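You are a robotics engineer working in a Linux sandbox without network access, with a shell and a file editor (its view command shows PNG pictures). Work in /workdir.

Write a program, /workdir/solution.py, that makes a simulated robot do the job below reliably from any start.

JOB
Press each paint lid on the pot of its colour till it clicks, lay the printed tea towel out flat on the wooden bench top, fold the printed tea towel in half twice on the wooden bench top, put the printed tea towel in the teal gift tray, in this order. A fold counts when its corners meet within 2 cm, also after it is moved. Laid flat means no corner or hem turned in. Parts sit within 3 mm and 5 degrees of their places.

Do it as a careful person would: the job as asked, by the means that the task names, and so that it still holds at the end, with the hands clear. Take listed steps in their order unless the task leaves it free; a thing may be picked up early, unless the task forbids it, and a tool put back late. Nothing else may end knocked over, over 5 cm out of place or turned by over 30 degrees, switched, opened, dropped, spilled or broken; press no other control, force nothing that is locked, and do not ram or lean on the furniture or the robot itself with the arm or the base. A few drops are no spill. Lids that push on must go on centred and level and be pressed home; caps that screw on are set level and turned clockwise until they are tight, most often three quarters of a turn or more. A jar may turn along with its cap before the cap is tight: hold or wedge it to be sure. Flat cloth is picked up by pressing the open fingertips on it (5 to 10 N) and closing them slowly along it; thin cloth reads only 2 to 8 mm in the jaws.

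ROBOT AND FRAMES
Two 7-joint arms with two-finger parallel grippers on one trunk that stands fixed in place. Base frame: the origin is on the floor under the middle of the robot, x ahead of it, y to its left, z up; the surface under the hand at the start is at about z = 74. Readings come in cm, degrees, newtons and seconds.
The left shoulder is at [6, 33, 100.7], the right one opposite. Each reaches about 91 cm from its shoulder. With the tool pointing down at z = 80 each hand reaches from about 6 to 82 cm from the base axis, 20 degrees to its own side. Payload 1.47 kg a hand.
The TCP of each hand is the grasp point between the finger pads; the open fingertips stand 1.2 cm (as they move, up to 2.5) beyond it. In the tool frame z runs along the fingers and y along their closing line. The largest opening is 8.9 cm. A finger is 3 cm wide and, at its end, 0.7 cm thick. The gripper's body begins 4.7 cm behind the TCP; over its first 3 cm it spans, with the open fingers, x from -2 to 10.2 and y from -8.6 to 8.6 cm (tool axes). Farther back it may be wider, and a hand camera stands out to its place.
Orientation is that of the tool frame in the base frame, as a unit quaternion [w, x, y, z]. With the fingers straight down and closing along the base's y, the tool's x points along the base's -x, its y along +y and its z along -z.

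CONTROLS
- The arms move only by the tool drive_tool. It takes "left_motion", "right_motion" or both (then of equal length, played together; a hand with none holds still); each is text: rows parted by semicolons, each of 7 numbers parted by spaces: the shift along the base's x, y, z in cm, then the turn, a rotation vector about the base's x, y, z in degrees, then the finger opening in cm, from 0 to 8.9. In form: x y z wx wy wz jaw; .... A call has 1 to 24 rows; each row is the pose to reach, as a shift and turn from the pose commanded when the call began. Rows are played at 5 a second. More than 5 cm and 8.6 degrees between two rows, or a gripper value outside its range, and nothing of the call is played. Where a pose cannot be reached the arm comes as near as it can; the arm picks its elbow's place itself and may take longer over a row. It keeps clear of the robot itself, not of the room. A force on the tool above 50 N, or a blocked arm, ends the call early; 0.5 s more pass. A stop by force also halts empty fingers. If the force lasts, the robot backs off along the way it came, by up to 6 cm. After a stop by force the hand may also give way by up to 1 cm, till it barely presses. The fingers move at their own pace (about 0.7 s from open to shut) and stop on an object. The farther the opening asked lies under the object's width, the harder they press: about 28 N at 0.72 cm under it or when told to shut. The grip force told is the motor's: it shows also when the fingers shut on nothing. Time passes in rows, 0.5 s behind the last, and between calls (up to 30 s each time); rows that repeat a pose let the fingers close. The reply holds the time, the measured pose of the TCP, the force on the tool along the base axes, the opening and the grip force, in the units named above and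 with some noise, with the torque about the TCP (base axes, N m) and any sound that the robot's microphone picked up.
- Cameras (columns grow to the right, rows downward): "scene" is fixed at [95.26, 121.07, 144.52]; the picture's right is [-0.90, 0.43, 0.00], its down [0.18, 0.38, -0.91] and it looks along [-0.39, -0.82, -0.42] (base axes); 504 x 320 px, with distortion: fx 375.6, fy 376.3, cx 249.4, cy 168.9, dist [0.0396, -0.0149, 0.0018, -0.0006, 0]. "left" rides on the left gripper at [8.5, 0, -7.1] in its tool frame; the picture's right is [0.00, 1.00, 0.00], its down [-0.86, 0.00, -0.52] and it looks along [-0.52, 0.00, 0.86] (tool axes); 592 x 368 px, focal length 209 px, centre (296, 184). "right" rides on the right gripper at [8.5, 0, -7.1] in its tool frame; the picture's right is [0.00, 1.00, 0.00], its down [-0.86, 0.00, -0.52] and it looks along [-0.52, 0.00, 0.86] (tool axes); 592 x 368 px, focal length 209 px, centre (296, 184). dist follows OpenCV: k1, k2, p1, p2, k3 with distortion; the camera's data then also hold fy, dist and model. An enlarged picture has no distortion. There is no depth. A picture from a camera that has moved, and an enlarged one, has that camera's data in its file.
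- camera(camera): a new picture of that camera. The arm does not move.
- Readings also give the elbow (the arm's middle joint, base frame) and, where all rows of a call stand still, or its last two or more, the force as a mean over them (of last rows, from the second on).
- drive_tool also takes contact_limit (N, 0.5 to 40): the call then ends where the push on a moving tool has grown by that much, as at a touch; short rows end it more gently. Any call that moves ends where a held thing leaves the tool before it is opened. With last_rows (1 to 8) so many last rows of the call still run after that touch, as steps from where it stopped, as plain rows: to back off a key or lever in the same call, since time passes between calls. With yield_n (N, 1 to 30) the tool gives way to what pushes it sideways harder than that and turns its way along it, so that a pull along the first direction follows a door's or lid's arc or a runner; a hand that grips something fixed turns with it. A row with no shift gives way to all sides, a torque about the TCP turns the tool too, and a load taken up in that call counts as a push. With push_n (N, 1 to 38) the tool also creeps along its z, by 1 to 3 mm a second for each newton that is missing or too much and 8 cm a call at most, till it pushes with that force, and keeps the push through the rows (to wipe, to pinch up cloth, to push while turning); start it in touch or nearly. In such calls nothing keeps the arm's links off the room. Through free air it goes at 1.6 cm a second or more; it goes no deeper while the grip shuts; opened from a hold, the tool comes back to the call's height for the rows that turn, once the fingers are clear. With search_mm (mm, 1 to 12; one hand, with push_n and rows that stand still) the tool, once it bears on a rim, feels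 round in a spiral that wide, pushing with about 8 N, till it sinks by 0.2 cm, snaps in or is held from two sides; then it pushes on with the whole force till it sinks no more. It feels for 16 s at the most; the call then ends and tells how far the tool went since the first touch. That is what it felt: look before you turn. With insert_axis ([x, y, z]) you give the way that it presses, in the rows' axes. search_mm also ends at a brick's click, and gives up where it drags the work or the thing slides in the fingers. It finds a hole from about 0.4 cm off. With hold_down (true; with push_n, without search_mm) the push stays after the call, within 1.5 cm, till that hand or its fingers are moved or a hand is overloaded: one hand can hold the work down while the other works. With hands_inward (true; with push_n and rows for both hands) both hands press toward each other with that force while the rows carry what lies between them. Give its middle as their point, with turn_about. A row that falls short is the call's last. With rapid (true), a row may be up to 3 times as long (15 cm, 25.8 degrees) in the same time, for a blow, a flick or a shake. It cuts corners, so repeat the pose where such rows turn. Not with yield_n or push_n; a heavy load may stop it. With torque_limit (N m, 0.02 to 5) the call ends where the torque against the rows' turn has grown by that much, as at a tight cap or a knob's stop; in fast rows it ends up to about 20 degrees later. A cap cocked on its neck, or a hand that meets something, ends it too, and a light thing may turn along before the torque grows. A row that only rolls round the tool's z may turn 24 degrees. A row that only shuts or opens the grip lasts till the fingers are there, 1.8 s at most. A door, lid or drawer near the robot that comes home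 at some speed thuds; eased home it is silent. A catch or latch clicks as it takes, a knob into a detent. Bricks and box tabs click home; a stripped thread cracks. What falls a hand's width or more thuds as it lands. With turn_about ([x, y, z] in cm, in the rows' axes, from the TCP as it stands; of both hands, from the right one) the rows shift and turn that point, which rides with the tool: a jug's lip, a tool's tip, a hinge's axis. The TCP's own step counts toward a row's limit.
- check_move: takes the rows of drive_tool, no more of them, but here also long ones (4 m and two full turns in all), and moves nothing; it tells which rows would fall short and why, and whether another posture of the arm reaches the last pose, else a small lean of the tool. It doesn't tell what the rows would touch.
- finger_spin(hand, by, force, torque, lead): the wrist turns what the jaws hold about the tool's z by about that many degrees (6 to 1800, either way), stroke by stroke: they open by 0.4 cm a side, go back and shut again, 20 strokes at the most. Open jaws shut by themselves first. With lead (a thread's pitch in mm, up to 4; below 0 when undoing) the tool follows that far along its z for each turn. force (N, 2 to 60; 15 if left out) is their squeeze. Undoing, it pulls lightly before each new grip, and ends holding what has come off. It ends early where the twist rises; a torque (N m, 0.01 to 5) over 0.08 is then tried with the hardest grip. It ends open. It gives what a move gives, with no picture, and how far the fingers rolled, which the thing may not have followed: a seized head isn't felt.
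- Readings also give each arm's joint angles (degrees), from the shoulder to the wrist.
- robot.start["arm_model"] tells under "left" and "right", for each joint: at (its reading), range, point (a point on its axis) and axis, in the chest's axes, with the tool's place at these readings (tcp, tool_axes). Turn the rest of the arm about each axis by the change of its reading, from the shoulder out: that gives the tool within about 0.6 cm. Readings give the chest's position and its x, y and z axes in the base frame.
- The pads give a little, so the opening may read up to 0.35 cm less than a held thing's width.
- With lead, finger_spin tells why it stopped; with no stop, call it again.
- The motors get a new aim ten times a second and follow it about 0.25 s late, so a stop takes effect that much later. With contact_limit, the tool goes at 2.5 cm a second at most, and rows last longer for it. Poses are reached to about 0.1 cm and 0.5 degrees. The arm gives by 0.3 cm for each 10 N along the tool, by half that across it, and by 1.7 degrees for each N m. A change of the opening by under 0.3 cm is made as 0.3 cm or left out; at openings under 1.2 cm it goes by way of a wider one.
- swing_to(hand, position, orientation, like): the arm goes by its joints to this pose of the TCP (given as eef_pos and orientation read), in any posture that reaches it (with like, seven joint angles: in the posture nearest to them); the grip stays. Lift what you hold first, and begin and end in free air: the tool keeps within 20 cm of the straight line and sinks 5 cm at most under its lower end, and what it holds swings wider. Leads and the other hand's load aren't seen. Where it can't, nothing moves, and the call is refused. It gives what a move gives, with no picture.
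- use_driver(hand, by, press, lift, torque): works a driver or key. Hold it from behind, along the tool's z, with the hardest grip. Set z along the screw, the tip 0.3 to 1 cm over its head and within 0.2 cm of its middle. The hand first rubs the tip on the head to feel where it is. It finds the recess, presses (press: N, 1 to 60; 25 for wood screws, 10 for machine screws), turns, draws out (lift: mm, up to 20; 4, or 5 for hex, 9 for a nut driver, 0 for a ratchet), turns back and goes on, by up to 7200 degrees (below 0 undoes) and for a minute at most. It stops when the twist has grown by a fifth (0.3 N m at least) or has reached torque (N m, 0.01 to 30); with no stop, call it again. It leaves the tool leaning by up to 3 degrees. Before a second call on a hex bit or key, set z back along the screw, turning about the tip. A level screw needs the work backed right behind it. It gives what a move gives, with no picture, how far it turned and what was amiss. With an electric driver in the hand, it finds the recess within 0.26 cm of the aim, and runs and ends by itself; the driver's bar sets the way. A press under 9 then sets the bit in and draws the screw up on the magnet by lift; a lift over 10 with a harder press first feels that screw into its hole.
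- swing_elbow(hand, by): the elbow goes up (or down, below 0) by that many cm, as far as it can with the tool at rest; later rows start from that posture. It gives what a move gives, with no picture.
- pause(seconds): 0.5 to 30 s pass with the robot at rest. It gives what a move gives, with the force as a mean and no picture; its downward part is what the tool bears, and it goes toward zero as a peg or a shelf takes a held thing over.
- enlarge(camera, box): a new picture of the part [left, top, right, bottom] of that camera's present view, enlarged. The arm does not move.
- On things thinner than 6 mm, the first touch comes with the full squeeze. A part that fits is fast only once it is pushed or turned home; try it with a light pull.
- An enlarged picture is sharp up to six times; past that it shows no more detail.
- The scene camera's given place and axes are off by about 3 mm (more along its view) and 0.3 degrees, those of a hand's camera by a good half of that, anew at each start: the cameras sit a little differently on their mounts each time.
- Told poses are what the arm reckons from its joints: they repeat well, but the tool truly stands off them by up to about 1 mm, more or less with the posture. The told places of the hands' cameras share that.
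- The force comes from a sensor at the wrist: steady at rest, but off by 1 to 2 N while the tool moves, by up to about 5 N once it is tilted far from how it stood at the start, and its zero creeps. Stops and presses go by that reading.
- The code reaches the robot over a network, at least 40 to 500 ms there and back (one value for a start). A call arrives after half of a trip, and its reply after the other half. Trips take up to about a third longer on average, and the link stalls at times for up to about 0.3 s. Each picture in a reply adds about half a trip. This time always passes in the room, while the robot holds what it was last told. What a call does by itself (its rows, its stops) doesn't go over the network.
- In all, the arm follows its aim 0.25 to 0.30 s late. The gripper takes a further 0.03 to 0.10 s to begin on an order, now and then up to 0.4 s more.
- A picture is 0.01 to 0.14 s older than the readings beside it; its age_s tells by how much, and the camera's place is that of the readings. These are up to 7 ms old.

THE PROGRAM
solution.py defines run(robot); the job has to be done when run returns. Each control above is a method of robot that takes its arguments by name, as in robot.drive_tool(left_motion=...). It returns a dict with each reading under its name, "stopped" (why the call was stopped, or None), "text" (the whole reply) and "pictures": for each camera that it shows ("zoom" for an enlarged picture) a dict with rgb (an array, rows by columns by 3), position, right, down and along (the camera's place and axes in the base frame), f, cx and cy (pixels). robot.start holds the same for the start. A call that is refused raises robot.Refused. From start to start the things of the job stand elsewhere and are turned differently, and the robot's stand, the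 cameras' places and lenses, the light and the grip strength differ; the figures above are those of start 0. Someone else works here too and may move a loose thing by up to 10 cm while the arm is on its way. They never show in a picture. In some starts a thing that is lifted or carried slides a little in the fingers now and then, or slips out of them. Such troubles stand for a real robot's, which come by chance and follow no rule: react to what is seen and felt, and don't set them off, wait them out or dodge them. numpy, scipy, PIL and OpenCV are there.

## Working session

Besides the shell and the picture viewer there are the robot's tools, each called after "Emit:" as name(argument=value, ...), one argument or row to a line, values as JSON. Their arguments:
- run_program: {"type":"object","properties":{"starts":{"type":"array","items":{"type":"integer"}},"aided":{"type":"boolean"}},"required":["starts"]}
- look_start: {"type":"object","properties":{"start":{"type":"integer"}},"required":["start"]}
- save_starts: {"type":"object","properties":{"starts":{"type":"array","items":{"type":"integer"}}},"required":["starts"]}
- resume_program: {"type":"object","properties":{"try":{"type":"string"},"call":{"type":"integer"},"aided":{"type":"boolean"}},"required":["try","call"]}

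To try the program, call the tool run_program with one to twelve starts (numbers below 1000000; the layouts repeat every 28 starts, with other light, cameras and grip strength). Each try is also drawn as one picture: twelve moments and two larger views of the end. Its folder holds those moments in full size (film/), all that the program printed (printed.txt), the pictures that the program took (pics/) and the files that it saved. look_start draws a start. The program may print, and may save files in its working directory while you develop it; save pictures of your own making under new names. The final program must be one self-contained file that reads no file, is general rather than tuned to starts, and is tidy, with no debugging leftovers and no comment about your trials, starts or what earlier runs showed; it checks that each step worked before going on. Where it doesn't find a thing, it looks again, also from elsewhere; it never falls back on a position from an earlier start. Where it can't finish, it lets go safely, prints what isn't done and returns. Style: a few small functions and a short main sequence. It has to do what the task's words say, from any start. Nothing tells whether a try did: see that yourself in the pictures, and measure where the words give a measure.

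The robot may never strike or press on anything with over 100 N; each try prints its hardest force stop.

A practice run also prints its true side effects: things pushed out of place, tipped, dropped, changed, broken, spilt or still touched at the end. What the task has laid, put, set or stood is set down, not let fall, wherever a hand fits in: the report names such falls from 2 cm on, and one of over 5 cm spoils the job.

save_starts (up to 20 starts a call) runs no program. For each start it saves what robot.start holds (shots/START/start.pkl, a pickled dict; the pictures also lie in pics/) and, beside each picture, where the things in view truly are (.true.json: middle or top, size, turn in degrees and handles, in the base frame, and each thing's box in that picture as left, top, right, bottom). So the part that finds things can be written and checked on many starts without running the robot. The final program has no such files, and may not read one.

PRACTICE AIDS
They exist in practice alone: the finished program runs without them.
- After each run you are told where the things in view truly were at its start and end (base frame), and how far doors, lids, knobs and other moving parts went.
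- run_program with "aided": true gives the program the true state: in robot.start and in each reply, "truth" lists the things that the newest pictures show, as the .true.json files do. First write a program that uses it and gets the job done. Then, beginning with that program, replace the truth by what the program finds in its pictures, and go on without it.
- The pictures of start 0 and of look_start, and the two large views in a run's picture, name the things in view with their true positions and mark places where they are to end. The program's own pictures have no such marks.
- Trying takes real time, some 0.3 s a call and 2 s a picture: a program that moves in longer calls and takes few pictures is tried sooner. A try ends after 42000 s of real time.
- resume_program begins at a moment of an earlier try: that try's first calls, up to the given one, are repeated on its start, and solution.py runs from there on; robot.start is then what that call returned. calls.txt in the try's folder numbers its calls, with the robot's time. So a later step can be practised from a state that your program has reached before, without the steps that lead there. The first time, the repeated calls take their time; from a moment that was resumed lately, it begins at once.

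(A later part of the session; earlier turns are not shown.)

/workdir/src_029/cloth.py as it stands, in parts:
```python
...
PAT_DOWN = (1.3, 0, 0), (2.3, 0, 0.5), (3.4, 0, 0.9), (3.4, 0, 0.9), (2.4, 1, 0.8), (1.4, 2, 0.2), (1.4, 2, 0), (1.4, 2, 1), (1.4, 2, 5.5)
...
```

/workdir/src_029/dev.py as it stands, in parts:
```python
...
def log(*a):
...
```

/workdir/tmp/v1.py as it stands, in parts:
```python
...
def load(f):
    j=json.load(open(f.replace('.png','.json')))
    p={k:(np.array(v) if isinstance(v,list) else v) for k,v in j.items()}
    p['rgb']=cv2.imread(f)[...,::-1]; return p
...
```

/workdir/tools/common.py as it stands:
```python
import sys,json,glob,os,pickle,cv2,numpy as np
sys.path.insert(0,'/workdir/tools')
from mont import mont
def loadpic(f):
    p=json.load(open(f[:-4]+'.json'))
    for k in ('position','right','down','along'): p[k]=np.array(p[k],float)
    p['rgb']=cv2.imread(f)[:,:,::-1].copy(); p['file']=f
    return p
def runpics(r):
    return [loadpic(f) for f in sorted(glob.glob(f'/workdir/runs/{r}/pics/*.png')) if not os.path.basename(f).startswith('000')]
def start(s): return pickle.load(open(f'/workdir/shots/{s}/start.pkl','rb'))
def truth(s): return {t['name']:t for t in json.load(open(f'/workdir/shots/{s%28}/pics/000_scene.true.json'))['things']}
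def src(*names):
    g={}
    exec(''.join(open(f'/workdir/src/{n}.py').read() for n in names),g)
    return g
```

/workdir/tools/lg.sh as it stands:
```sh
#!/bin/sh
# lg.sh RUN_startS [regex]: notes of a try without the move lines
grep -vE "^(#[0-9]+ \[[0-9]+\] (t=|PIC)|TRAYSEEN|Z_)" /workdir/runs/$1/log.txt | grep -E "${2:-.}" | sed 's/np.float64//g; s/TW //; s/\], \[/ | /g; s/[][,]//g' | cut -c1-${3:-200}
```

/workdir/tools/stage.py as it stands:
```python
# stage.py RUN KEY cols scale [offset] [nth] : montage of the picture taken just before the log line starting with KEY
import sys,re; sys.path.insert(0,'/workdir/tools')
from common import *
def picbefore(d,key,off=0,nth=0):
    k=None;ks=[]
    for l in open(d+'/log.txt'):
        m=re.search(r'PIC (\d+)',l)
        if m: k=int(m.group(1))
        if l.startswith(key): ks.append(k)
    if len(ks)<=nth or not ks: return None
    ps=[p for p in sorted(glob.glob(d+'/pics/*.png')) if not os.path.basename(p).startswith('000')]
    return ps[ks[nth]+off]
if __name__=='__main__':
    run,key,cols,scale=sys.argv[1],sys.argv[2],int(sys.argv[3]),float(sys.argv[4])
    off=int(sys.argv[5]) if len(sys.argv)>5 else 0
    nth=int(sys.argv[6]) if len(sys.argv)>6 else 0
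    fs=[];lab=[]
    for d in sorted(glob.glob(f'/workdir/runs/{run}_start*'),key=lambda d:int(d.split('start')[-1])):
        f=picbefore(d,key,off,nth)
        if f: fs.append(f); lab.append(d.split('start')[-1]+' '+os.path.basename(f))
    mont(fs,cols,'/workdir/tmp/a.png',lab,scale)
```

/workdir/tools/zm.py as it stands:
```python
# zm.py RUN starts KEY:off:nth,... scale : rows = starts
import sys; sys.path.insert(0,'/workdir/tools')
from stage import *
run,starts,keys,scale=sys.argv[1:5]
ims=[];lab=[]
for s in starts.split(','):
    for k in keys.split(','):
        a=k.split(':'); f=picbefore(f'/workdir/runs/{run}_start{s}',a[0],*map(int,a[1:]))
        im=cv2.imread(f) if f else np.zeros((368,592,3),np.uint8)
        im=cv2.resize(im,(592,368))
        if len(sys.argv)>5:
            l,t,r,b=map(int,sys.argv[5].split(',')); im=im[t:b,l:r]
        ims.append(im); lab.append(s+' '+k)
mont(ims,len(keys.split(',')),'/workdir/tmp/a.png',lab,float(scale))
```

```bash
cd /workdir
ls runs | sed 's/_start.*//' | uniq -c | tr '\n' ' '; for d in runs/013_start*; do s=${d##*start}; if grep -q "FOLD\|fold" $d/log.txt; then echo "== $s"; grep -E "PIC" $d/log.txt | wc -l; tools/lg.sh 013_start$s "." 170 | tail -12 | cut -c1-170; fi; done 2>&1 | head -70
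```

```text
      1 003       3 004      12 005      12 006      12 007       7 008       4 009      12 010       6 011      12 012      12 013       1 014       1 015       1 016       1 017       1 018       1 019       1 020      12 021      12 022       1 023       1 024      12 025       1 026       1 027       1 028      12 029 == 1
70
  File "solution.py" line 909 in take_diagonal
    start end = trail(bot bench scene end)
                 ~~~~~^^^^^^^^^^^^^^^^^^^^^^^^
  File "solution.py" line 886 in trail
    bot.raise_elbow("right")
    ~~~~~~~~~~~~~~~^^^^^^^^^
  File "solution.py" line 162 in raise_elbow
    self.state = self.robot.swing_elbow(hand=h by=10)
                 ~~~~~~~~~~~~~~~~~~~~~~^^^^^^^^^^^^^^^
  File "solution.py" line 262 in call
    raise TimeoutError("cap")
TimeoutError: cap
== 13
56
VIEW_fold 1 ((43.39104080200195 0.5822563171386719) (25.16827392578125 37.60328674316406) 1.8183097839355469) 56.5 -16.9 74.8 | 54.0 17.7 74.4 | 54.7 17.6 74.6 | 55.7 -16
ENDS 2 4.0 54.56 17.4 30.25 17.54 56.5 -16.9 74.8 | 54.0 17.7 74.4 | 54.7 17.6 74.6 | 55.7 -16.5 75.6 0.5 top 75.8
PRESS {'left': (3.6) 'right': (2.6)} 0.18 0.04 0.04 | 0.09 0.05 0.0
HELD 2 True 0.35 0.29 56.5 -16.9 74.8 | 53.0 11.6 80.4 | 53.6 10.6 82.3 | 55.7 -16.5 75.6 0.44 top 83.3
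TAILS 2 55.58 -17.0 31.27 -17.0 56.18 -17.1 31.97 -16.9 18.51 56.5 -16.6 74.8 | 54.1 -7.5 80.4 | 54.7 -8.5 82.4 | 55.7 -16.1 75.6 0.27 top 83.4
LAID 2 56.82 -19.27 32.3 -17.57 56.6 -18.1 74.2 | 54.1 -15.1 76.4 | 56.3 -18.3 75.2 | 56.0 -18.6 75.1 0.26 top 77.4
VIEW_fold 2 ((45.00132369995117 -8.98008918762207) (18.50558853149414 25.915809631347656) 86.18592071533203) 56.6 -18.1 74.2 | 54.1 -15.1 76.4 | 56.3 -18.3 75.2 | 56.0 -1
ENDS 4 4.6 56.58 -18.99 32.05 -17.13 56.6 -18.1 74.2 | 54.1 -15.1 76.4 | 56.3 -18.3 75.2 | 56.0 -18.6 75.1 0.26 top 77.4
PRESS {'left': (2.5) 'right': (4.4)} -0.05 0.06 -0.03 | -0.13 0.14 0.01
HELD 4 True 0.64 0.32 53.2 -17.7 74.6 | 54.7 -10.7 82.6 | 55.9 -11.3 82.7 | 55.8 -11.2 82.0 0.21 top 84.0
TRAYAGAIN True 31.7 33.1 76.8 | 27.1 49.1 97.2 | 27.6 50.4 97.4 | 27.6 50.3 96.7 0.1 top 98.3
VIEW_tray ((36.06614685058594 39.49191665649414) (26.635080337524414 18.70775604248047) 86.33221435546875) 32.2 34.7 74.5 | 43.3 48.3 76.3 | 45.7 50.0 75.6 | 45.8 49.6 75
== 2
86
  File "solution.py" line 852 in take_corner
    held = bench.has_room(bite depth + GAP) and pinch(bot bench {hand: bite} depth + GAP LAYER)
                                                 ~~~~~^^^^^^^^^^^^^^^^^^^^^^^^^^^^^^^^^^^^^^^^^^^^^^
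  File "solution.py" line 809 in pinch
    bot.play({h: *giveh 0 0 0 opening for h in bites})
    ~~~~~~~~^^^^^^^^^^^^^^^^^^^^^^^^^^^^^^^^^^^^^^^^^^^^^^^^^^^^
  File "solution.py" line 120 in play
    self.state = self.robot.drive_tool(**text **options)
                 ~~~~~~~~~~~~~~~~~~~~~^^^^^^^^^^^^^^^^^^^
  File "solution.py" line 262 in call
    raise TimeoutError("cap")
TimeoutError: cap
== 20
64
VIEW_fold 1 ((44.111942291259766 -8.72720718383789) (25.41694450378418 37.383262634277344) 3.094069719314575) 54.4 8.6 76.1 | 56.3 -25.8 74.1 | 56.7 -25.4 74.1 | 54.6 9.0
ENDS 2 2.8 53.86 9.41 30.57 7.93 54.4 8.6 76.1 | 56.3 -25.8 74.1 | 56.7 -25.4 74.1 | 54.6 9.0 74.8 0.51 top 76.1
PRESS {'left': (3.9) 'right': (3.4)} 0.06 0.07 0.02 | 0.03 0.05 0.04
HELD 2 True 0.61 0.32 55.1 4.1 82.8 | 56.5 -25.2 74.1 | 56.8 -24.8 74.1 | 54.3 3.8 81.4 0.43 top 82.8
TAILS 2 55.51 -17.0 32.17 -17.0 56.91 -16.5 32.57 -18.0 17.54 56.3 -8.2 82.7 | 56.5 -16.4 74.1 | 56.9 -16.0 74.1 | 55.5 -8.4 81.3 0.27 top 82.7
LAID 2 56.38 -14.43 31.5 -17.36 57.7 -17.8 74.1 | 56.5 -16.6 74.1 | 56.9 -16.0 74.1 | 56.5 -17.0 75.1 0.27 top 77.1
VIEW_fold 2 ((44.9547233581543 -9.742204666137695) (26.10403060913086 19.786348342895508) 2.436645984649658) 57.7 -17.8 74.1 | 56.5 -16.6 74.1 | 56.9 -16.0 74.1 | 56.5 -1
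ENDS 4 3.0 57.72 -17.84 32.77 -19.53 57.7 -17.8 74.1 | 56.5 -16.6 74.1 | 56.9 -16.0 74.1 | 56.5 -17.0 75.1 0.27 top 77.1
PRESS {'left': (2.6) 'right': (3.5)} -0.08 -0.05 -0.02 | -0.14 0.07 -0.04
HELD 4 True 0.32 0.32 57.3 -12.0 80.1 | 56.1 -15.7 74.2 | 56.6 -15.5 74.1 | 55.8 -12.0 81.2 0.25 top 82.9
TRAYAGAIN True 26.2 42.7 94.8 | 43.8 31.6 74.6 | 43.6 31.9 74.5 | 26.1 41.2 95.9 0.26 top 97.6
VIEW_tray ((34.100101470947266 26.82771110534668) (33.19275665283203 20.0711612701416) 80.36246490478516) 42.4 42.6 74.5 | 43.7 31.7 74.6 | 43.5 32.0 74.5 | 42.3 41.6 74.
== 24
70
VIEW_fold 2 ((45.83903503417969 -9.358348846435547) (20.143566131591797 25.724613189697266) 86.90592956542969) 57.2 -19.5 74.3 | 58.1 -16.3 74.9 | 55.9 -18.5 75.3 | 56.9 
ENDS 4 3.0 57.5 -19.8 32.83 -17.43 57.2 -19.5 74.3 | 58.1 -16.3 74.9 | 55.9 -18.5 75.3 | 56.9 -18.7 74.4 0.27 top 76.8
PRESS {'left': (2.9) 'right': (10.5)} 0.12 1.15 0.13 | -0.48 -0.32 0.17
HELD 4 False 0.2 0.32 57.0 -18.6 74.9 | 58.5 -13.9 78.4 | 56.6 -13.6 81.2 | 55.5 -17.7 74.3 0.25 top 82.7
ENDS 4 3.6 57.38 -19.05 32.69 -16.53 57.0 -18.6 74.4 | 58.3 -15.6 74.6 | 55.8 -17.9 75.1 | 56.2 -18.0 74.4 0.28 top 76.4
PRESS {'left': (2.1) 'right': (2.6)} -0.07 0.03 -0.02 | 0.04 0.02 -0.02
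HELD 4 False 0.23 0.29 56.6 -18.5 74.8 | 58.3 -12.2 79.1 | 56.3 -12.2 81.4 | 56.6 -12.3 80.8 0.25 top 82.1
ENDS 4 4.6 56.91 -18.6 32.45 -16.04 56.4 -18.4 74.3 | 57.7 -15.4 74.6 | 55.6 -17.6 75.1 | 56.0 -17.8 74.4 0.27 top 76.5
PRESS {'left': (2.6) 'right': (3.9)} -0.12 0.04 -0.04 | -0.07 0.05 -0.01
HELD 4 True 0.29 0.4 56.9 -11.6 80.6 | 58.0 -11.2 79.2 | 56.4 -11.0 81.7 | 56.6 -11.0 81.1 0.2 top 82.6
TRAYAGAIN True 26.3 40.3 95.2 | 24.5 32.9 81.6 | 26.1 39.1 96.2 | 26.1 39.6 95.7 0.09 top 96.9
VIEW_tray ((34.40945053100586 27.901142120361328) (18.958885192871094 25.376754760742188) 0.7538476586341858) 42.6 39.8 74.5 | 29.4 30.4 74.8 | 42.7 38.5 75.5 | 43.0 39.2
```

```bash
cd /workdir && for s in 192 216 193 195 175; do echo == $s; grep -n -A9 "^ENDS 2" runs/029_start$s/log.txt | head -10 | sed 's/np.float64//g' | cut -c1-235 | sed -n '1p;4,8p'; done; python tools/zm.py 029 192,216,193,195 "ENDS 2:0:0,BEHIND:0:0" 0.9
```

```text
== 192
162:ENDS 2 3.2 [54.7, 7.11] [31.24, 5.9] TW (31.0 -28.6 0.1) (31.4 5.8 0.1) (33.1 5.3 0.3) (31.1 -28.2 0.3) xy 34.4 xyz 34.4 open 0.51 top 1.9
165-#124 [2731] t=264.2  l n=1 [51.82, 5.94, 74.06, 183.1, 0.29, -2.29] F[-3.2, 1.2, 9.9] w4.44 j7=60 | r n=1 [33.7, 5.12, 74.05, 183.1, -0.16, -2.53] F[-1.1, -1.0, 9.6] w4.44 j7=51 |   
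166-PRESS 9.7 9.1
167-#125 [2789] t=267.5  l n=8 [52.05, 3.82, 74.21, 182.64, 0.42, -3.2] F[-3.2, 3.2, 13.5] w0.53 j7=61 | r n=8 [33.99, 3.33, 74.28, 183.1, 0.53, -2.74] F[1.0, 3.3, 11.1] w1.15 j7=51 |   
168-#126 [2828] t=269.3  l n=2 [51.7, 3.8, 76.2, 183.21, -0.23, -0.01] F[-1.0, -0.5, -0.2] w0.32 j7=61 | r n=2 [33.59, 2.35, 76.16, 182.98, -0.33, -0.7] F[0.7, 0.7, 0.1] w1.13 j7=48 |   
169-#127 [2872] t=270.9  l n=3 [52.11, -0.13, 82.02, 183.21, -0.11, -0.12] F[-0.7, 0.3, -0.3] w0.32 j7=61 | r n=3 [34.03, -1.18, 82.1, 183.09, -0.11, -0.23] F[1.0, 0.6, 0.2] w1.13 j7=45 |   
== 216
155:ENDS 2 3.2 [56.31, 8.78] [32.38, 8.74] TW (30.3 -26.2 0.1) (32.6 8.9 0.1) (32.2 8.3 0.5) (33.1 -25.9 0.2) xy 35.2 xyz 35.2 open 0.51 top 2.0
158-#118 [2669] t=251.7  l n=1 [53.39, 7.72, 74.01, 180.23, 0.0, -2.06] F[-0.9, 2.9, 7.6] w4.44 j7=67 | r n=1 [34.82, 7.8, 74.05, 180.34, -0.22, -2.41] F[-1.8, -2.5, 9.5] w4.44 j7=56 |   
159-PRESS 7.5 9.7
160-#119 [2731] t=255.1  l n=8 [53.42, 5.43, 74.18, 180.23, 0.12, -3.67] F[-1.1, 2.0, 10.1] w0.36 j7=68 | r n=8 [35.0, 5.95, 74.25, 180.11, 0.12, -2.86] F[0.5, 2.3, 10.6] w0.92 j7=55 |   
161-#120 [2761] t=256.5  l n=2 [53.24, 5.62, 76.27, 180.11, -0.11, 0.11] F[0.1, 0.2, 0.0] w0.36 j7=68 | r n=2 [34.55, 5.11, 76.19, 180.11, -0.34, -0.69] F[0.0, -0.1, -0.4] w0.96 j7=53 |   
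162-#121 [2801] t=258.8  l n=3 [53.33, 1.64, 81.96, 180.11, -0.11, 0.11] F[0.1, 0.1, 0.0] w0.36 j7=68 | r n=3 [34.78, 1.56, 82.04, 180.11, 0.34, 0.23] F[0.0, 0.3, -0.4] w0.96 j7=50 |   
== 193
156:ENDS 2 3.2 [59.92, 16.59] [36.45, 16.23] TW (35.3 -18.2 1.0) (36.4 16.1 0.1) (36.0 15.0 0.3) (37.6 -18.5 0.3) xy 34.6 xyz 34.6 open 0.51 top 1.9
159-#118 [2575] t=221.2  l n=1 [56.99, 15.51, 74.0, 180.46, 0.01, -2.06] F[-2.7, 0.1, 7.6] w4.39 j7=42 | r n=1 [38.93, 15.3, 74.05, 180.8, 0.02, -2.52] F[-0.6, -0.7, 7.1] w4.46 j7=55 |   
160-PRESS 7.4 7.0
161-#119 [2621] t=224.0  l n=8 [57.1, 13.3, 74.18, 180.57, 0.13, -3.44] F[-2.3, 1.4, 9.4] w0.26 j7=43 | r n=8 [39.19, 13.44, 74.24, 180.92, 0.37, -3.09] F[1.3, 2.3, 9.4] w0.20 j7=54 |   
162-#120 [2640] t=225.1  l n=2 [56.75, 13.4, 76.2, 181.15, -0.23, 0.46] F[-3.3, -0.1, 0.0] w0.26 j7=45 | r n=2 [38.73, 12.63, 76.16, 180.69, -0.23, -0.57] F[2.7, 0.1, -0.2] w0.20 j7=52 |   
163-#121 [2661] t=226.3  l n=3 [56.96, 9.35, 82.04, 180.69, -0.23, -0.12] F[-3.0, -0.2, -0.1] w0.26 j7=45 | r n=3 [38.94, 9.06, 82.09, 181.15, 0.11, 0.34] F[2.7, 0.2, 0.0] w0.20 j7=49 |   
== 195
132:ENDS 2 3.2 [60.94, 7.49] [36.97, 6.33] TW (37.2 -28.1 0.6) (36.9 6.3 0.5) (37.1 6.4 0.4) (37.3 -28.4 0.1) xy 34.8 xyz 34.8 open 0.51 top 1.7
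135-#102 [1936] t=181.1  l n=1 [58.01, 6.28, 73.93, 182.87, 0.29, -2.29] F[-1.1, 0.7, 5.2] w4.44 j7=41 | r n=1 [39.42, 5.47, 74.02, 182.75, 0.18, -2.75] F[-2.0, -1.8, 8.4] w4.49 j7=34 |   
136-#103 [1946] t=181.9  l n=1 [58.02, 6.27, 73.91, 182.87, 0.28, -2.17] F[-3.5, 2.0, 10.6] w4.49 j7=41 | r n=1 [39.46, 5.55, 73.98, 182.75, 0.07, -2.87] F[-2.6, -2.4, 11.9] w4.51 j7=34 |   
137-PRESS 10.5 12.1
138-#104 [1997] t=184.9  l n=8 [58.37, 4.12, 74.1, 182.98, 0.44, -3.77] F[-1.2, 2.6, 10.9] w0.84 j7=41 | r n=8 [39.69, 3.7, 74.21, 182.87, 0.31, -3.32] F[0.3, 2.2, 10.7] w0.92 j7=33 |   
139-#105 [2024] t=186.7  l n=2 [57.86, 4.13, 76.09, 182.64, -0.12, 0.23] F[0.1, 0.2, 0.2] w0.84 j7=43 | r n=2 [39.34, 2.84, 76.16, 182.29, -0.22, -0.23] F[0.5, 0.4, -0.3] w0.92 j7=32 |   
== 175
212:ENDS 2 3.2 [55.4, -10.48] [31.0, -11.68] TW (30.6 -46.7 0.1) (31.0 -11.5 0.1) (31.5 -12.5 1.1) (31.6 -47.0 0.2) xy 35.5 xyz 35.5 open 0.51 top 1.7
215-#161 [3593] t=321.3  l n=1 [52.5, -11.71, 74.04, 182.75, 0.17, -2.4] F[-1.7, 2.1, 8.7] w4.49 j7=68 | r n=1 [33.39, -12.59, 74.04, 183.1, 0.07, -2.75] F[-2.1, -1.5, 11.1] w4.49 j7=41 |   
216-PRESS 8.9 11.0
217-#162 [3641] t=324.1  l n=8 [52.6, -13.91, 74.26, 182.75, 0.21, -3.78] F[-2.2, 2.7, 11.1] w0.53 j7=68 | r n=8 [33.85, -14.39, 74.26, 182.87, 0.89, -3.42] F[1.9, 3.0, 12.8] w0.64 j7=40 |   
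218-#163 [3674] t=326.0  l n=2 [52.5, -13.81, 76.14, 182.64, -0.11, -0.0] F[-1.7, -0.5, -0.3] w0.29 j7=68 | r n=2 [33.18, -15.12, 76.31, 182.98, -0.56, -0.36] F[2.2, -0.4, 0.1] w0.24 j7=26 |   
219-#164 [3707] t=328.3  l n=3 [52.81, -17.73, 82.15, 183.21, 0.22, 0.24] F[0.0, -0.3, -0.1] w0.29 j7=66 | r n=3 [33.71, -18.77, 81.96, 182.75, -0.11, -0.0] F[0.1, 0.1, -0.1] w0.24 j7=16 |   
```

View /workdir/tmp/a.png

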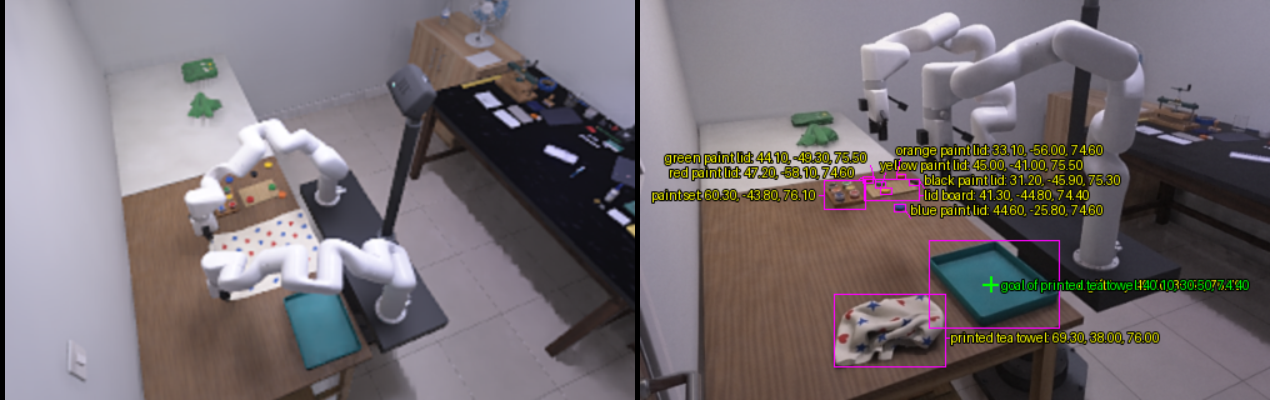

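```bash
cd /workdir && ls runs/029_start192/ runs/029_start192/film | head -40; cat tools/ik.py; python - <<'E'
import cv2,glob
import numpy as np
fs=sorted(glob.glob('/workdir/runs/029_start192/film/*'))
a=cv2.imread(fs[6]); b=cv2.imread('/workdir/start0/pics/000_scene.png')
print(a.shape,b.shape)
b=cv2.resize(b,(int(b.shape[1]*a.shape[0]/b.shape[0]),a.shape[0]))
cv2.imwrite('/workdir/tmp/a.png',np.hstack([a,b]))
E
```

```text
runs/029_start192/:
calls.txt
film
film.png
log.txt
pics
printed.txt
solution.py
truth000.json
truth001.json
truth002.json
truth003.json
truth004.json
truth005.json
truth006.json
truth007.json
truth008.json
truth009.json
truth010.json
truth011.json
truth012.json
truth013.json
truth014.json
truth015.json
truth016.json
truth017.json
truth018.json
truth019.json
truth020.json
truth021.json
truth022.json
truth023.json
truth024.json
truth025.json
truth026.json
truth027.json
truth028.json
truth029.json
truth030.json
truth031.json
import sys; sys.path.insert(0,'/workdir/tools')
from common import *
from scipy.spatial.transform import Rotation as Rot
from scipy.optimize import least_squares
G=src('base')
S=start(0); M=S['arm_model']
def joints(h): return [dict(at=a,range=r,point=p,axis=x) for a,r,p,x in zip(*(M[h][k] for k in ('at','range','point','axis')))]
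def fk(h,q):
    R=np.eye(3); t=np.zeros(3)
    for j,a in zip(joints(h),q):
        r=Rot.from_rotvec(np.array(j['axis'])*(a-j['at']),degrees=True).as_matrix(); p=np.array(j['point'])
        t=t+R@(p-r@p); R=R@r
    return R@np.array(M[h]['tcp'])+t+[0,0,100.73], R@np.array(M[h]['tool_axes']).T
def ik(h,p,q0=None):
    J=joints(h); lo,hi=np.array([j['range'] for j in J]).T
    q0=np.clip(q0 if q0 is not None else [0,0,0,110,0,70,0],lo+1,hi-1); T=G['tcp'](p); Rg=G['rotation'](p).as_matrix()
    def f(q):
        t,R=fk(h,q); return np.r_[t-T,20*Rot.from_matrix(R@Rg.T).as_rotvec(),1e-4*(q-q0)]
    r=least_squares(f,q0,bounds=(lo,hi),max_nfev=60); return r.x,np.linalg.norm(r.fun[:6])
if __name__=='__main__':
    print([j['range'] for j in joints('right')])
    for z in (74,85,100,115):
        for lean in (0,15,-15):
            print(z,lean,[(r,round(ik('right',G['pose']((6+r,-33),z,180,(lean,0)))[1],1)) for r in (10,13,16,19,22,25,28)])
(400, 640, 3) (320, 504, 3)
```

View /workdir/tmp/a.png

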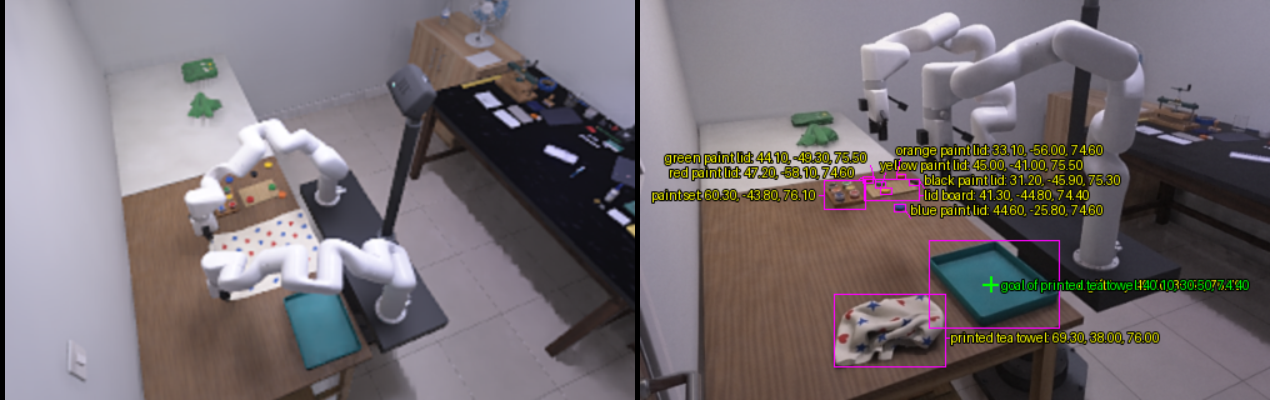

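```bash
cd /workdir && cat > tmp/u.py <<'E'
import re,glob,numpy as np
def tw(l): return np.array([list(map(float,t.split())) for t in re.findall(r'\(([-\d. ]+)\)',l.split('TW')[1].split(' xy ')[0])])
rows=[]
for f in sorted(glob.glob('runs/02[1259]_start*/log.txt')):
    L=[l for l in open(f) if re.match('ENDS|HELD|VIEW_flat|TAILS',l) and 'TW (' in l]
    for a,b,c in zip(L,L[1:],L[2:]):
        if a.startswith('ENDS') and b.startswith('HELD') and 'True' in b and 'open' in a and float(a.split('open')[1].split()[0])>0.65:
            A,B,C=tw(a),tw(b),tw(c)
            w=re.findall(r'True ([\d.]+) ([\d.]+)',b)[0]
            idx=np.argsort(A[:,0])[:2]; idx=idx[np.argsort(-A[idx,1])]
            for i,ww in zip(idx,w): rows.append((A[i,2],B[i,2]-2.83,float(ww),C[i,2] if c.startswith('VIEW') else -1))
rows.sort()
for z in sorted(set(r[0] for r in rows)): print(z,' '.join('[%.1f w%.2f>%s]'%(r[1],r[2],r[3] if r[3]>=0 else '-') for r in rows if r[0]==z))
E
python tmp/u.py; python - <<'E'
import json,glob
for f in sorted(glob.glob('/workdir/runs/029_start188/truth*.json'))[8:22:2]:
    for t in json.load(open(f)):
        if 'towel' in t['name'] and 'tray' not in t['name']: print({k:v for k,v in t.items() if k not in('box','name','own_corners','size','centre','top','yaw')})
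E
sed -n '/^def turn_packet/,/^def let_go/p' src_028/cloth.py
```

```text
0.1 [-2.7 w0.23>0.7] [-2.1 w0.20>-] [-1.4 w0.20>1.6] [-0.7 w0.21>1.4] [-0.5 w0.20>1.0] [-0.5 w0.28>1.6] [-0.4 w0.26>0.4] [-0.4 w0.28>1.6] [-0.3 w0.23>0.4] [-0.3 w0.23>1.5] [-0.3 w0.24>-] [-0.3 w0.24>-] [-0.3 w0.24>0.4] [-0.3 w0.24>0.4] [-0.3 w0.25>-] [-0.3 w0.25>-] [-0.3 w0.25>0.7] [-0.3 w0.27>0.3] [-0.3 w0.28>-] [-0.3 w0.28>0.5] [-0.3 w0.28>1.6] [-0.3 w0.29>1.6] [-0.2 w0.23>-] [-0.2 w0.23>0.3] [-0.2 w0.23>0.4] [-0.2 w0.23>1.6] [-0.2 w0.23>1.8] [-0.2 w0.24>-] [-0.2 w0.24>-] [-0.2 w0.24>-] [-0.2 w0.24>0.3] [-0.2 w0.24>0.3] [-0.2 w0.24>1.6] [-0.2 w0.24>1.6] [-0.2 w0.24>1.6] [-0.2 w0.24>1.6] [-0.2 w0.25>-] [-0.2 w0.25>0.3] [-0.2 w0.25>0.3] [-0.2 w0.25>0.5] [-0.2 w0.28>-] [-0.2 w0.28>-] [-0.2 w0.28>0.3] [-0.2 w0.28>0.3] [-0.2 w0.28>0.3] [-0.2 w0.28>0.3] [-0.2 w0.28>0.4] [-0.2 w0.28>1.6] [-0.2 w0.28>1.6] [-0.2 w0.28>1.8] [-0.2 w0.29>-] [-0.2 w0.29>-] [-0.2 w0.30>-] [-0.2 w0.30>1.7] [-0.1 w0.23>-] [-0.1 w0.23>0.3] [-0.1 w0.23>1.6] [-0.1 w0.25>0.3] [-0.1 w0.25>0.3] [-0.1 w0.28>0.3] [-0.1 w0.28>1.6] [-0.1 w0.29>-] [-0.1 w0.29>-] [-0.0 w0.28>-] [-0.0 w0.28>1.3] [0.1 w0.22>1.4] [0.1 w0.24>1.2] [0.1 w0.27>0.7] [0.2 w0.25>0.3] [0.2 w0.27>0.6] [0.3 w0.21>0.7] [0.6 w0.29>0.9] [0.7 w0.28>-] [0.9 w0.20>0.6] [0.9 w0.24>-] [1.1 w0.23>1.5] [1.3 w0.27>1.6]
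0.2 [-0.3 w0.23>-] [-0.3 w0.24>-] [-0.2 w0.23>-] [-0.2 w0.28>-] [-0.1 w0.29>-] [1.2 w0.29>-]
0.3 [-0.3 w0.28>-] [-0.2 w0.23>0.5] [-0.2 w0.24>-] [-0.1 w0.28>0.7] [0.3 w0.29>0.1] [0.9 w0.28>0.1] [1.1 w0.20>-] [1.1 w0.28>1.4] [1.2 w0.27>0.2]
0.4 [-0.3 w0.24>1.6] [-0.2 w0.23>-] [-0.1 w0.23>1.5] [0.5 w0.24>-] [0.5 w0.29>-] [0.5 w0.30>-] [0.8 w0.19>0.1] [1.2 w0.20>-] [1.2 w0.29>0.1]
0.5 [-0.4 w0.30>-] [-0.2 w0.24>0.9] [0.5 w0.24>-] [0.7 w0.23>-] [0.9 w0.29>-] [1.0 w0.20>0.2] [1.1 w0.24>-]
0.6 [0.1 w0.28>1.0] [2.5 w0.21>0.5]
0.7 [0.4 w0.28>0.9] [0.9 w0.27>0.7] [1.7 w0.28>1.7]
0.8 [-0.4 w0.24>0.1] [0.1 w0.24>0.6]
0.9 [0.8 w0.30>-]
1.0 [1.2 w0.21>2.3]
1.1 [1.8 w0.20>2.0]
1.2 [1.2 w0.25>-]
1.3 [1.8 w0.20>-]
1.4 [-0.1 w0.23>0.6]
1.5 [0.6 w0.20>-]
1.7 [1.6 w0.19>0.4]
3.0 [2.4 w0.20>-]
{'corners': [[28.5, -35.1, 74.1], [38.8, -31.3, 75.0], [55.6, -7.9, 76.3], [27.7, 5.4, 78.4]], 'top_z': 80.0, 'lies_open': 0.38}
{'corners': [[26.1, -23.3, 74.1], [75.8, -24.6, 74.8], [75.5, 8.1, 74.4], [31.1, 11.8, 74.1]], 'top_z': 76.4, 'lies_open': 0.91}
{'corners': [[26.1, -23.3, 74.1], [75.8, -24.6, 74.8], [75.5, 8.1, 74.4], [31.1, 11.8, 74.1]], 'top_z': 76.4, 'lies_open': 0.91}
{'corners': [[29.4, -23.9, 76.6], [75.6, -24.8, 74.8], [75.5, 8.2, 74.5], [34.0, 11.2, 76.6]], 'top_z': 78.1, 'lies_open': 0.86}
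{'corners': [[26.5, 9.8, 74.1], [26.2, -25.2, 74.1], [74.8, -25.9, 75.6], [74.6, 9.1, 75.6]], 'top_z': 75.6, 'lies_open': 1.0}
{'corners': [[26.5, 9.8, 74.1], [26.2, -25.2, 74.1], [74.8, -25.9, 75.6], [74.6, 9.1, 75.6]], 'top_z': 75.6, 'lies_open': 1.0}
{'corners': [[29.7, 10.2, 76.7], [29.5, -25.5, 76.6], [74.5, -26.1, 75.6], [74.3, 9.1, 75.6]], 'top_z': 78.2, 'lies_open': 0.96}
def turn_packet(bot, bench, scene):
    """Pushes the folded towel round by its closed corner, till its first fold faces the tray."""
    ahead = scene.axis(X)
    corner = scene.corner(ahead, -right_of(ahead))
    pivot = corner - 12 * ahead + 17 * right_of(ahead)
    log("TURN", corner, heading(ahead), TW())

    def pushing(angle, height):
        return over("left", pivot + 12.3 * toward(angle) + 15 * toward(angle + 90), height, angle + 90)

    first, last = heading(ahead) - 10, heading(bench.tray_way) + 2
    carry(bot, pushing(first, 8) | over("right", pivot + (0, -22), 20, 90), jaw={"left": 0})
    carry(bot, pushing(first, 2), pushing(first, 0.8), *(pushing(angle, 0.3) for angle in np.linspace(first, (first + last) / 2, 10)))
    bot.look("right"); log("HALF", TW())
    carry(bot, *(pushing(angle, 0.3) for angle in np.linspace((first + last) / 2, last, 10)), pushing(last - 4, 0.5), pushing(last - 4, 12))
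    return bench.see("right", height=0.5)


def put_in_tray(bot, bench, scene):
    """Takes the folded towel by its first fold and draws it over the tray's wall, so low that its layers keep lying on each other."""
    way, points = scene.axis(Y), scene.points()
    middle = right_of(way) * np.percentile(points @ right_of(way), (2, 98)).mean()
    front = np.max(points[abs((points - middle) @ right_of(way)) < 1.5] @ way)
    bite = Bite(middle + way * (front - V["bite"]), way, heading(way) + 90)
    log("QUARTER", bite.xy, heading(way), TW())
    held = pinch(bot, bench, {"left": bite}, V["bite"] + GAP, V["thick4"])
    for _ in range(V["again"]):
        zoom(bot, ["left"], "spine")
        carry(bot, over("left", bite.xy, 1.2, bite.yaw), step=1)
        bot.fingers(["left"], 3.5)
        zoom(bot, ["left"], "spine")
        log("AGAIN", TW())
        stroke(bot, {"left": bite}, (3.5, 3, 2.5, 2, 1.5, 0), V["thick4"], 0, 7, (1.0,))
    zoom(bot, ["left"], "spine")
    log("SPINEHELD", bot.width("left"), 0, TW())
    if not held:
        raise Setback("the fingers did not get the folded towel")
    way, yaw = bench.tray_way, heading(bench.tray_way) + 90
    carry(bot, over("left", bite.xy - 2 * way, 7, bite.yaw), over("left", bench.tray - 17 * way, 8.5, yaw), step=2)
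    bot.look("scene"); bot.look("left"); log("HUNG", TW())
    carry(bot, *(over("left", bench.tray + ahead * way, height, yaw) for ahead, height in ((-8, 8), (0, 7))), step=2)
    bot.look("scene"); bot.look("left"); log("HUNG", TW())
    carry(bot, *(over("left", bench.tray + ahead * way, height, yaw) for ahead, height in ((7, 5), (9, 3), (9, 1.8))), step=2)
    bot.look("left"); log("DOWN", TW())
    release(bot, way, LET_FALL, ["left"])


def let_go(bot, bench):
```

```bash
cd /workdir
cat tools/mv.py tools/stage.py | head -60; python tools/mv.py 029 197:VIEW_flat:0:1,197:VIEW_flat:0:2,197:VIEW_flat:0:3,221:VIEW_flat:0:1,221:VIEW_flat:0:2,221:VIEW_flat:0:3,172:VIEW_flat:0:1,192:VIEW_flat:0:1 4 0.9 74.2 20 -40 95 35
```

```text
# mv.py RUN start:KEY[:off[:nth]],... cols scale [z] [x0 y0 x1 y1]: plan views with masks, corners, truth
import sys; sys.path.insert(0,'/workdir/tools')
from stage import *
G=src('base','geom','dev','clothsee')
def edge_of(d):
    for l in open(d+'/log.txt'):
        if l.startswith('BENCH'): return float(l.split()[3])
    return 22.3
def truth_of(f):
    d=os.path.dirname(os.path.dirname(f))
    ps=[p for p in sorted(glob.glob(d+'/pics/*.png')) if not os.path.basename(p).startswith('000')]
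    t=d+'/truth%03d.json'%ps.index(f)
    return {x['name']:x for x in json.load(open(t))} if os.path.exists(t) else {}
def draw(f,z=74.2,area=((12,-55),(100,45)),edge=None,cell=0.2):
    d=os.path.dirname(os.path.dirname(f))
    pic=loadpic(f); S=G['Scene'](pic,z,((max(area[0][0],edge or edge_of(d)),area[0][1]),area[1]),cell)
    im=np.uint8(S.rgb[:,:,::-1]).copy()
    P=lambda xy:tuple(int(round(v)) for v in ((np.array(xy[:2])-S.low)/S.cell)[::-1])
    cs,_=cv2.findContours(np.uint8(S.cloth),cv2.RETR_LIST,cv2.CHAIN_APPROX_NONE); cv2.drawContours(im,cs,-1,(0,255,0),1)
    try:
        for c in S.corners(1):
            col=(0,0,255) if c.flaw<.25 else (0,160,255)
            cv2.line(im,P(c.xy),P(c.xy+c.long*6),col,1); cv2.line(im,P(c.xy),P(c.xy+c.short*3),col,1)
    except Exception as e: print(e)
    for c in truth_of(f).get('printed tea towel',{}).get('own_corners',[]): cv2.circle(im,P(c),3,(255,0,255),1)
    return im[::-1,::-1].copy()
if __name__=='__main__':
    run,keys,cols,scale=sys.argv[1:5]
    z=float(sys.argv[5]) if len(sys.argv)>5 else 74.2
    area=((12,-55),(100,45)) if len(sys.argv)<7 else np.array(list(map(float,sys.argv[6:10]))).reshape(2,2)
    ims=[];lab=[]
    for k in keys.split(','):
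        a=k.split(':'); d=f'/workdir/runs/{run}_start{a[0]}' if run!='-' else glob.glob(f'/workdir/runs/{a[0]}_*')[0]
        f=picbefore(d,a[1],*map(int,a[2:]))
        if f: ims.append(draw(f,z,area)); lab.append(k)
    mont(ims,int(cols),'/workdir/tmp/a.png',lab,float(scale))
# stage.py RUN KEY cols scale [offset] [nth] : montage of the picture taken just before the log line starting with KEY
import sys,re; sys.path.insert(0,'/workdir/tools')
from common import *
def picbefore(d,key,off=0,nth=0):
    k=None;ks=[]
    for l in open(d+'/log.txt'):
        m=re.search(r'PIC (\d+)',l)
        if m: k=int(m.group(1))
        if l.startswith(key): ks.append(k)
    if len(ks)<=nth or not ks: return None
    ps=[p for p in sorted(glob.glob(d+'/pics/*.png')) if not os.path.basename(p).startswith('000')]
    return ps[ks[nth]+off]
if __name__=='__main__':
    run,key,cols,scale=sys.argv[1],sys.argv[2],int(sys.argv[3]),float(sys.argv[4])
    off=int(sys.argv[5]) if len(sys.argv)>5 else 0
    nth=int(sys.argv[6]) if len(sys.argv)>6 else 0
    fs=[];lab=[]
    for d in sorted(glob.glob(f'/workdir/runs/{run}_start*'),key=lambda d:int(d.split('start')[-1])):
        f=picbefore(d,key,off,nth)
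        if f: fs.append(f); lab.append(d.split('start')[-1]+' '+os.path.basename(f))
    mont(fs,cols,'/workdir/tmp/a.png',lab,scale)
```

View /workdir/tmp/a.png

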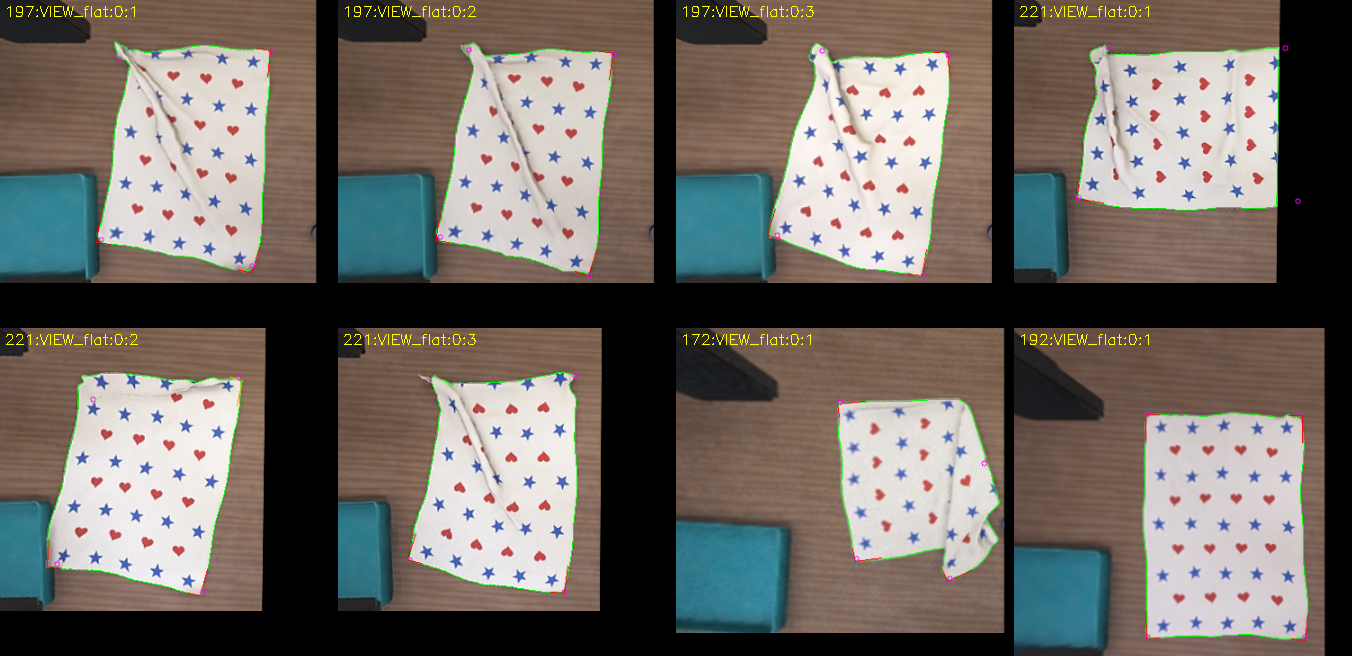

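```bash
cd /workdir && grep -B11 -m1 "SETBACK the fingers did not get the towel" runs/029_start175/log.txt | sed 's/np.float64//g' | cut -c1-170; cat src/dry.py; cat tmp/t7.py; cat tools/mk.sh
```

```text
#20 [576] t=47.4  r n=7 [48.36, -17.08, 75.76, 112.68, -0.06, -0.1] F[-0.1, 0.0, 0.3] w4.05 j7=95 |   
#21 [589] t=49.1  r n=4 [48.44, -17.27, 74.35, 112.68, 0.06, 0.1] F[-0.3, -0.2, 0.8] w4.05 j7=96 |   
#22 [599] t=50.2  r n=1 [48.48, -17.24, 74.31, 112.59, 0.25, -0.03] F[-0.8, -0.4, 3.2] w4.05 j7=96 |   
PRESS 2.9
#23 [630] t=53.2  r n=7 [50.39, -16.42, 74.34, 112.43, 0.51, -0.06] F[-0.9, -0.2, 5.2] w0.00 j7=97 |   
#24 [642] t=54.4  r n=2 [50.1, -16.49, 76.39, 112.43, -0.25, 0.03] F[0.0, -0.2, 0.0] w0.00 j7=95 |   
#25 [650] t=56.4  r n=5 [48.41, -17.13, 75.53, 112.84, -0.32, -0.06] F[-0.3, -0.3, 0.1] w5.52 j7=95 |   
#26 [668] t=58.1  r n=4 [48.45, -17.2, 74.19, 112.68, 0.19, 0.29] F[0.2, -0.1, 2.0] w5.52 j7=95 |   
PRESS 1.9
#27 [702] t=61.1  r n=10 [50.99, -16.17, 74.39, 112.59, 0.29, -0.19] F[-1.5, -1.0, 4.9] w0.00 j7=97 |   
#28 [716] t=62.3  r n=2 [50.91, -16.13, 76.62, 112.59, 0.03, 0.25] F[0.4, -0.1, -0.2] w0.00 j7=95 |   
SETBACK the fingers did not get the towel ['flatten', 'take_diagonal', 'trail', 'take_anywhere']


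TOP = 76.5
W = {}
_log = log
_init = Plan.__init__
Bot.width = lambda self, h: 0.4
zoom = lambda *a: None


def fake_look(self, cam, box=None):
    if cam == "scene":
        return None
    p = self.pose(cam); R = rotation(p)
    return dict(position=tcp(p) + R.apply([8.5, 0, -7.1]), right=R.apply([0, 1, 0]), down=R.apply([-.856, 0, -.517]), along=R.apply([-.517, 0, .856]), f=209, cx=296, cy=184, rgb=np.zeros((240, 592, 3), np.uint8))


Bot.look = fake_look


def paint(self, pic, z, low, high, cell):
    _init(self, pic, z, low, high, cell)
    xy = self.xy; rgb = self.rgb
    rgb[:] = 60
    rgb[xy[..., 0] > W["xn"]] = (140, 110, 88)
    rgb[(abs(xy - W["tray"]) < TRAY_SIZE / 2).all(-1)] = (20, 130, 140)
    o, u, v, a, b = W["towel"]
    q = (xy - o) @ np.array([u, v]).T
    m = (q > 0).all(-1) & (q < (a, b)).all(-1)
    rgb[m] = 235
    rgb[m & (norm((q - STARS[0] + (5.33, 3.5)) % (10.67, 7) - (5.33, 3.5)) < 1.2)] = (50, 80, 190)
    rgb[m & (norm((q - HEARTS[0] + (5.33, 3.5)) % (10.67, 7) - (5.33, 3.5)) < 1.2) & (q[..., 1] > 3) & (q[..., 1] < 32)] = (200, 50, 50)
    rgb[~self.seen] = 0


Plan.__init__ = paint


def log(*a):
    _log(*a)
    b = W.get("bench"); k = str(a[0])
    if k.startswith("#") and b:
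        _log("    elbows", b.bot.state["left_elbow"], b.bot.state["right_elbow"], b.bot.state["left_joint angles"], b.bot.state["right_joint angles"])
    if k == "PRESS":
        W["n"] += 1
        if W["n"] == 1:
            W["towel"] = vec(b.edge + 24, b.lane + 2), toward(25), toward(115), 33, 14
        if W["n"] == 2:
            W["towel"] = vec(b.edge + 16, b.lane - 5), toward(-20), toward(70), 33, 14
        if W["n"] == 3:
            s = 1 if START % 2 else -1
            W["towel"] = vec(b.edge + 7, min(b.lane + 10, 0) - 4), toward(-20 - 36 * s), toward(-20 + 54 * s), 30, 20
        if W["n"] == 4:
            W["towel"] = vec(b.edge + 12, b.lane + 1), toward(-54), toward(36), 30, 30
        if W["n"] == 5:
            W["towel"] = vec(max(b.edge + 4, 27), b.lane - 17.5), X, Y, 40, 35
            if START > 0 and START % 2:
                W["towel"] = vec(b.edge + 18, b.lane + 18), -Y, X, 42, 35
        if W["n"] == 6:
            W["towel"] = vec(max(b.edge + 3, 26), b.lane - 17.5), X, Y, 49, 35.4
        if W["n"] == 7:
            W["towel"] = vec(max(b.edge + 6, 30), np.clip(-16, b.lane, b.tray[1] - 39) - 17.5), X, Y, 24, 35
        if W["n"] == 9:
            W["towel"] = W["towel"][:4] + (28,)
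        if W["n"] == 11:
            W["towel"] = W["towel"][0] + (0, 8), X, Y, 24, 10
    if k == "HELD" and W["n"] == 9:
        W["towel"] = vec(W["towel"][0][0], max(W["towel"][0][1], min(-15, b.tray[1] - 35))), X, Y, 24, 17.5


def run(robot):
    try:
        bot = Bot(Spy(robot))
        W.update(xn=TRUTH["wooden bench top"]["top"][0] - 40, tray=vec(*TRUTH["towel tray"]["top"][:2]), n=0)
        W["towel"] = vec(*TRUTH["printed tea towel"]["centre"][:2]) - (10, 7), X, Y, 20, 14
        W["bench"] = bench = Bench(bot)
        log("BENCH", bench.edge, bench.lane, bench.tray, bench.tray_way)
        bot.go("right", pose((38, -46), 114, 340), pose((58, bench.lane - 36), 85, 180))
        pack_towel(bot, bench)
        log("DONE")
    except Exception:
        log(_tb.format_exc())

wood_colour = lambda pic: (np.log(145 / 93), np.log(93))
Scene.lies_flat = lambda self: self.area() > 1600
# offline rehearsal with IK check of every row
import sys; sys.path.insert(0,'tools')
from fake import *
import ik as K
g={}; exec(open('solution.py').read(),g)
class F2(Fake):
    q={'left':None,'right':None}
    def drive_tool(s,**kw):
        st0=s.st
        for h in ('left','right'):
            if h+'_motion' in kw:
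                rs=kw[h+'_motion'].split(';'); m=0
                for i in range(1,len(rs)+1):
                    t=s.t; b=g['Bot'].__new__(g['Bot']); b.state=Fake.drive_tool(s,**{h+'_motion':';'.join(rs[:i])}); s.st=st0; s.t=t
                    m=max(m,g['stretch'](h,b.pose(h)))
                if m>64.35: print('STRETCHWARN',h,round(m,2),b.pose(h).round(1))
        st=Fake.drive_tool(s,**kw); b=g['Bot'].__new__(g['Bot']); b.state=st
        for h in ('left','right'):
            if h+'_motion' in kw and kw[h+'_motion'].count(';')>1:
                p=b.pose(h); q,e=K.ik(h,p)
                rel=p[3]-g['heading'](p[:3]-g['SHOULDER'][h])
                if e>0.3 or not 10<rel<350: print('IKWARN',h,p.round(1),round(e,1),round(rel))
        return st
g['run'](F2(int(sys.argv[1])))
#!/bin/sh
cd /workdir/src && cat base.py geom.py dev.py lidsee.py lids.py clothsee.py devcloth.py cloth.py $1.py > ../solution.py
```

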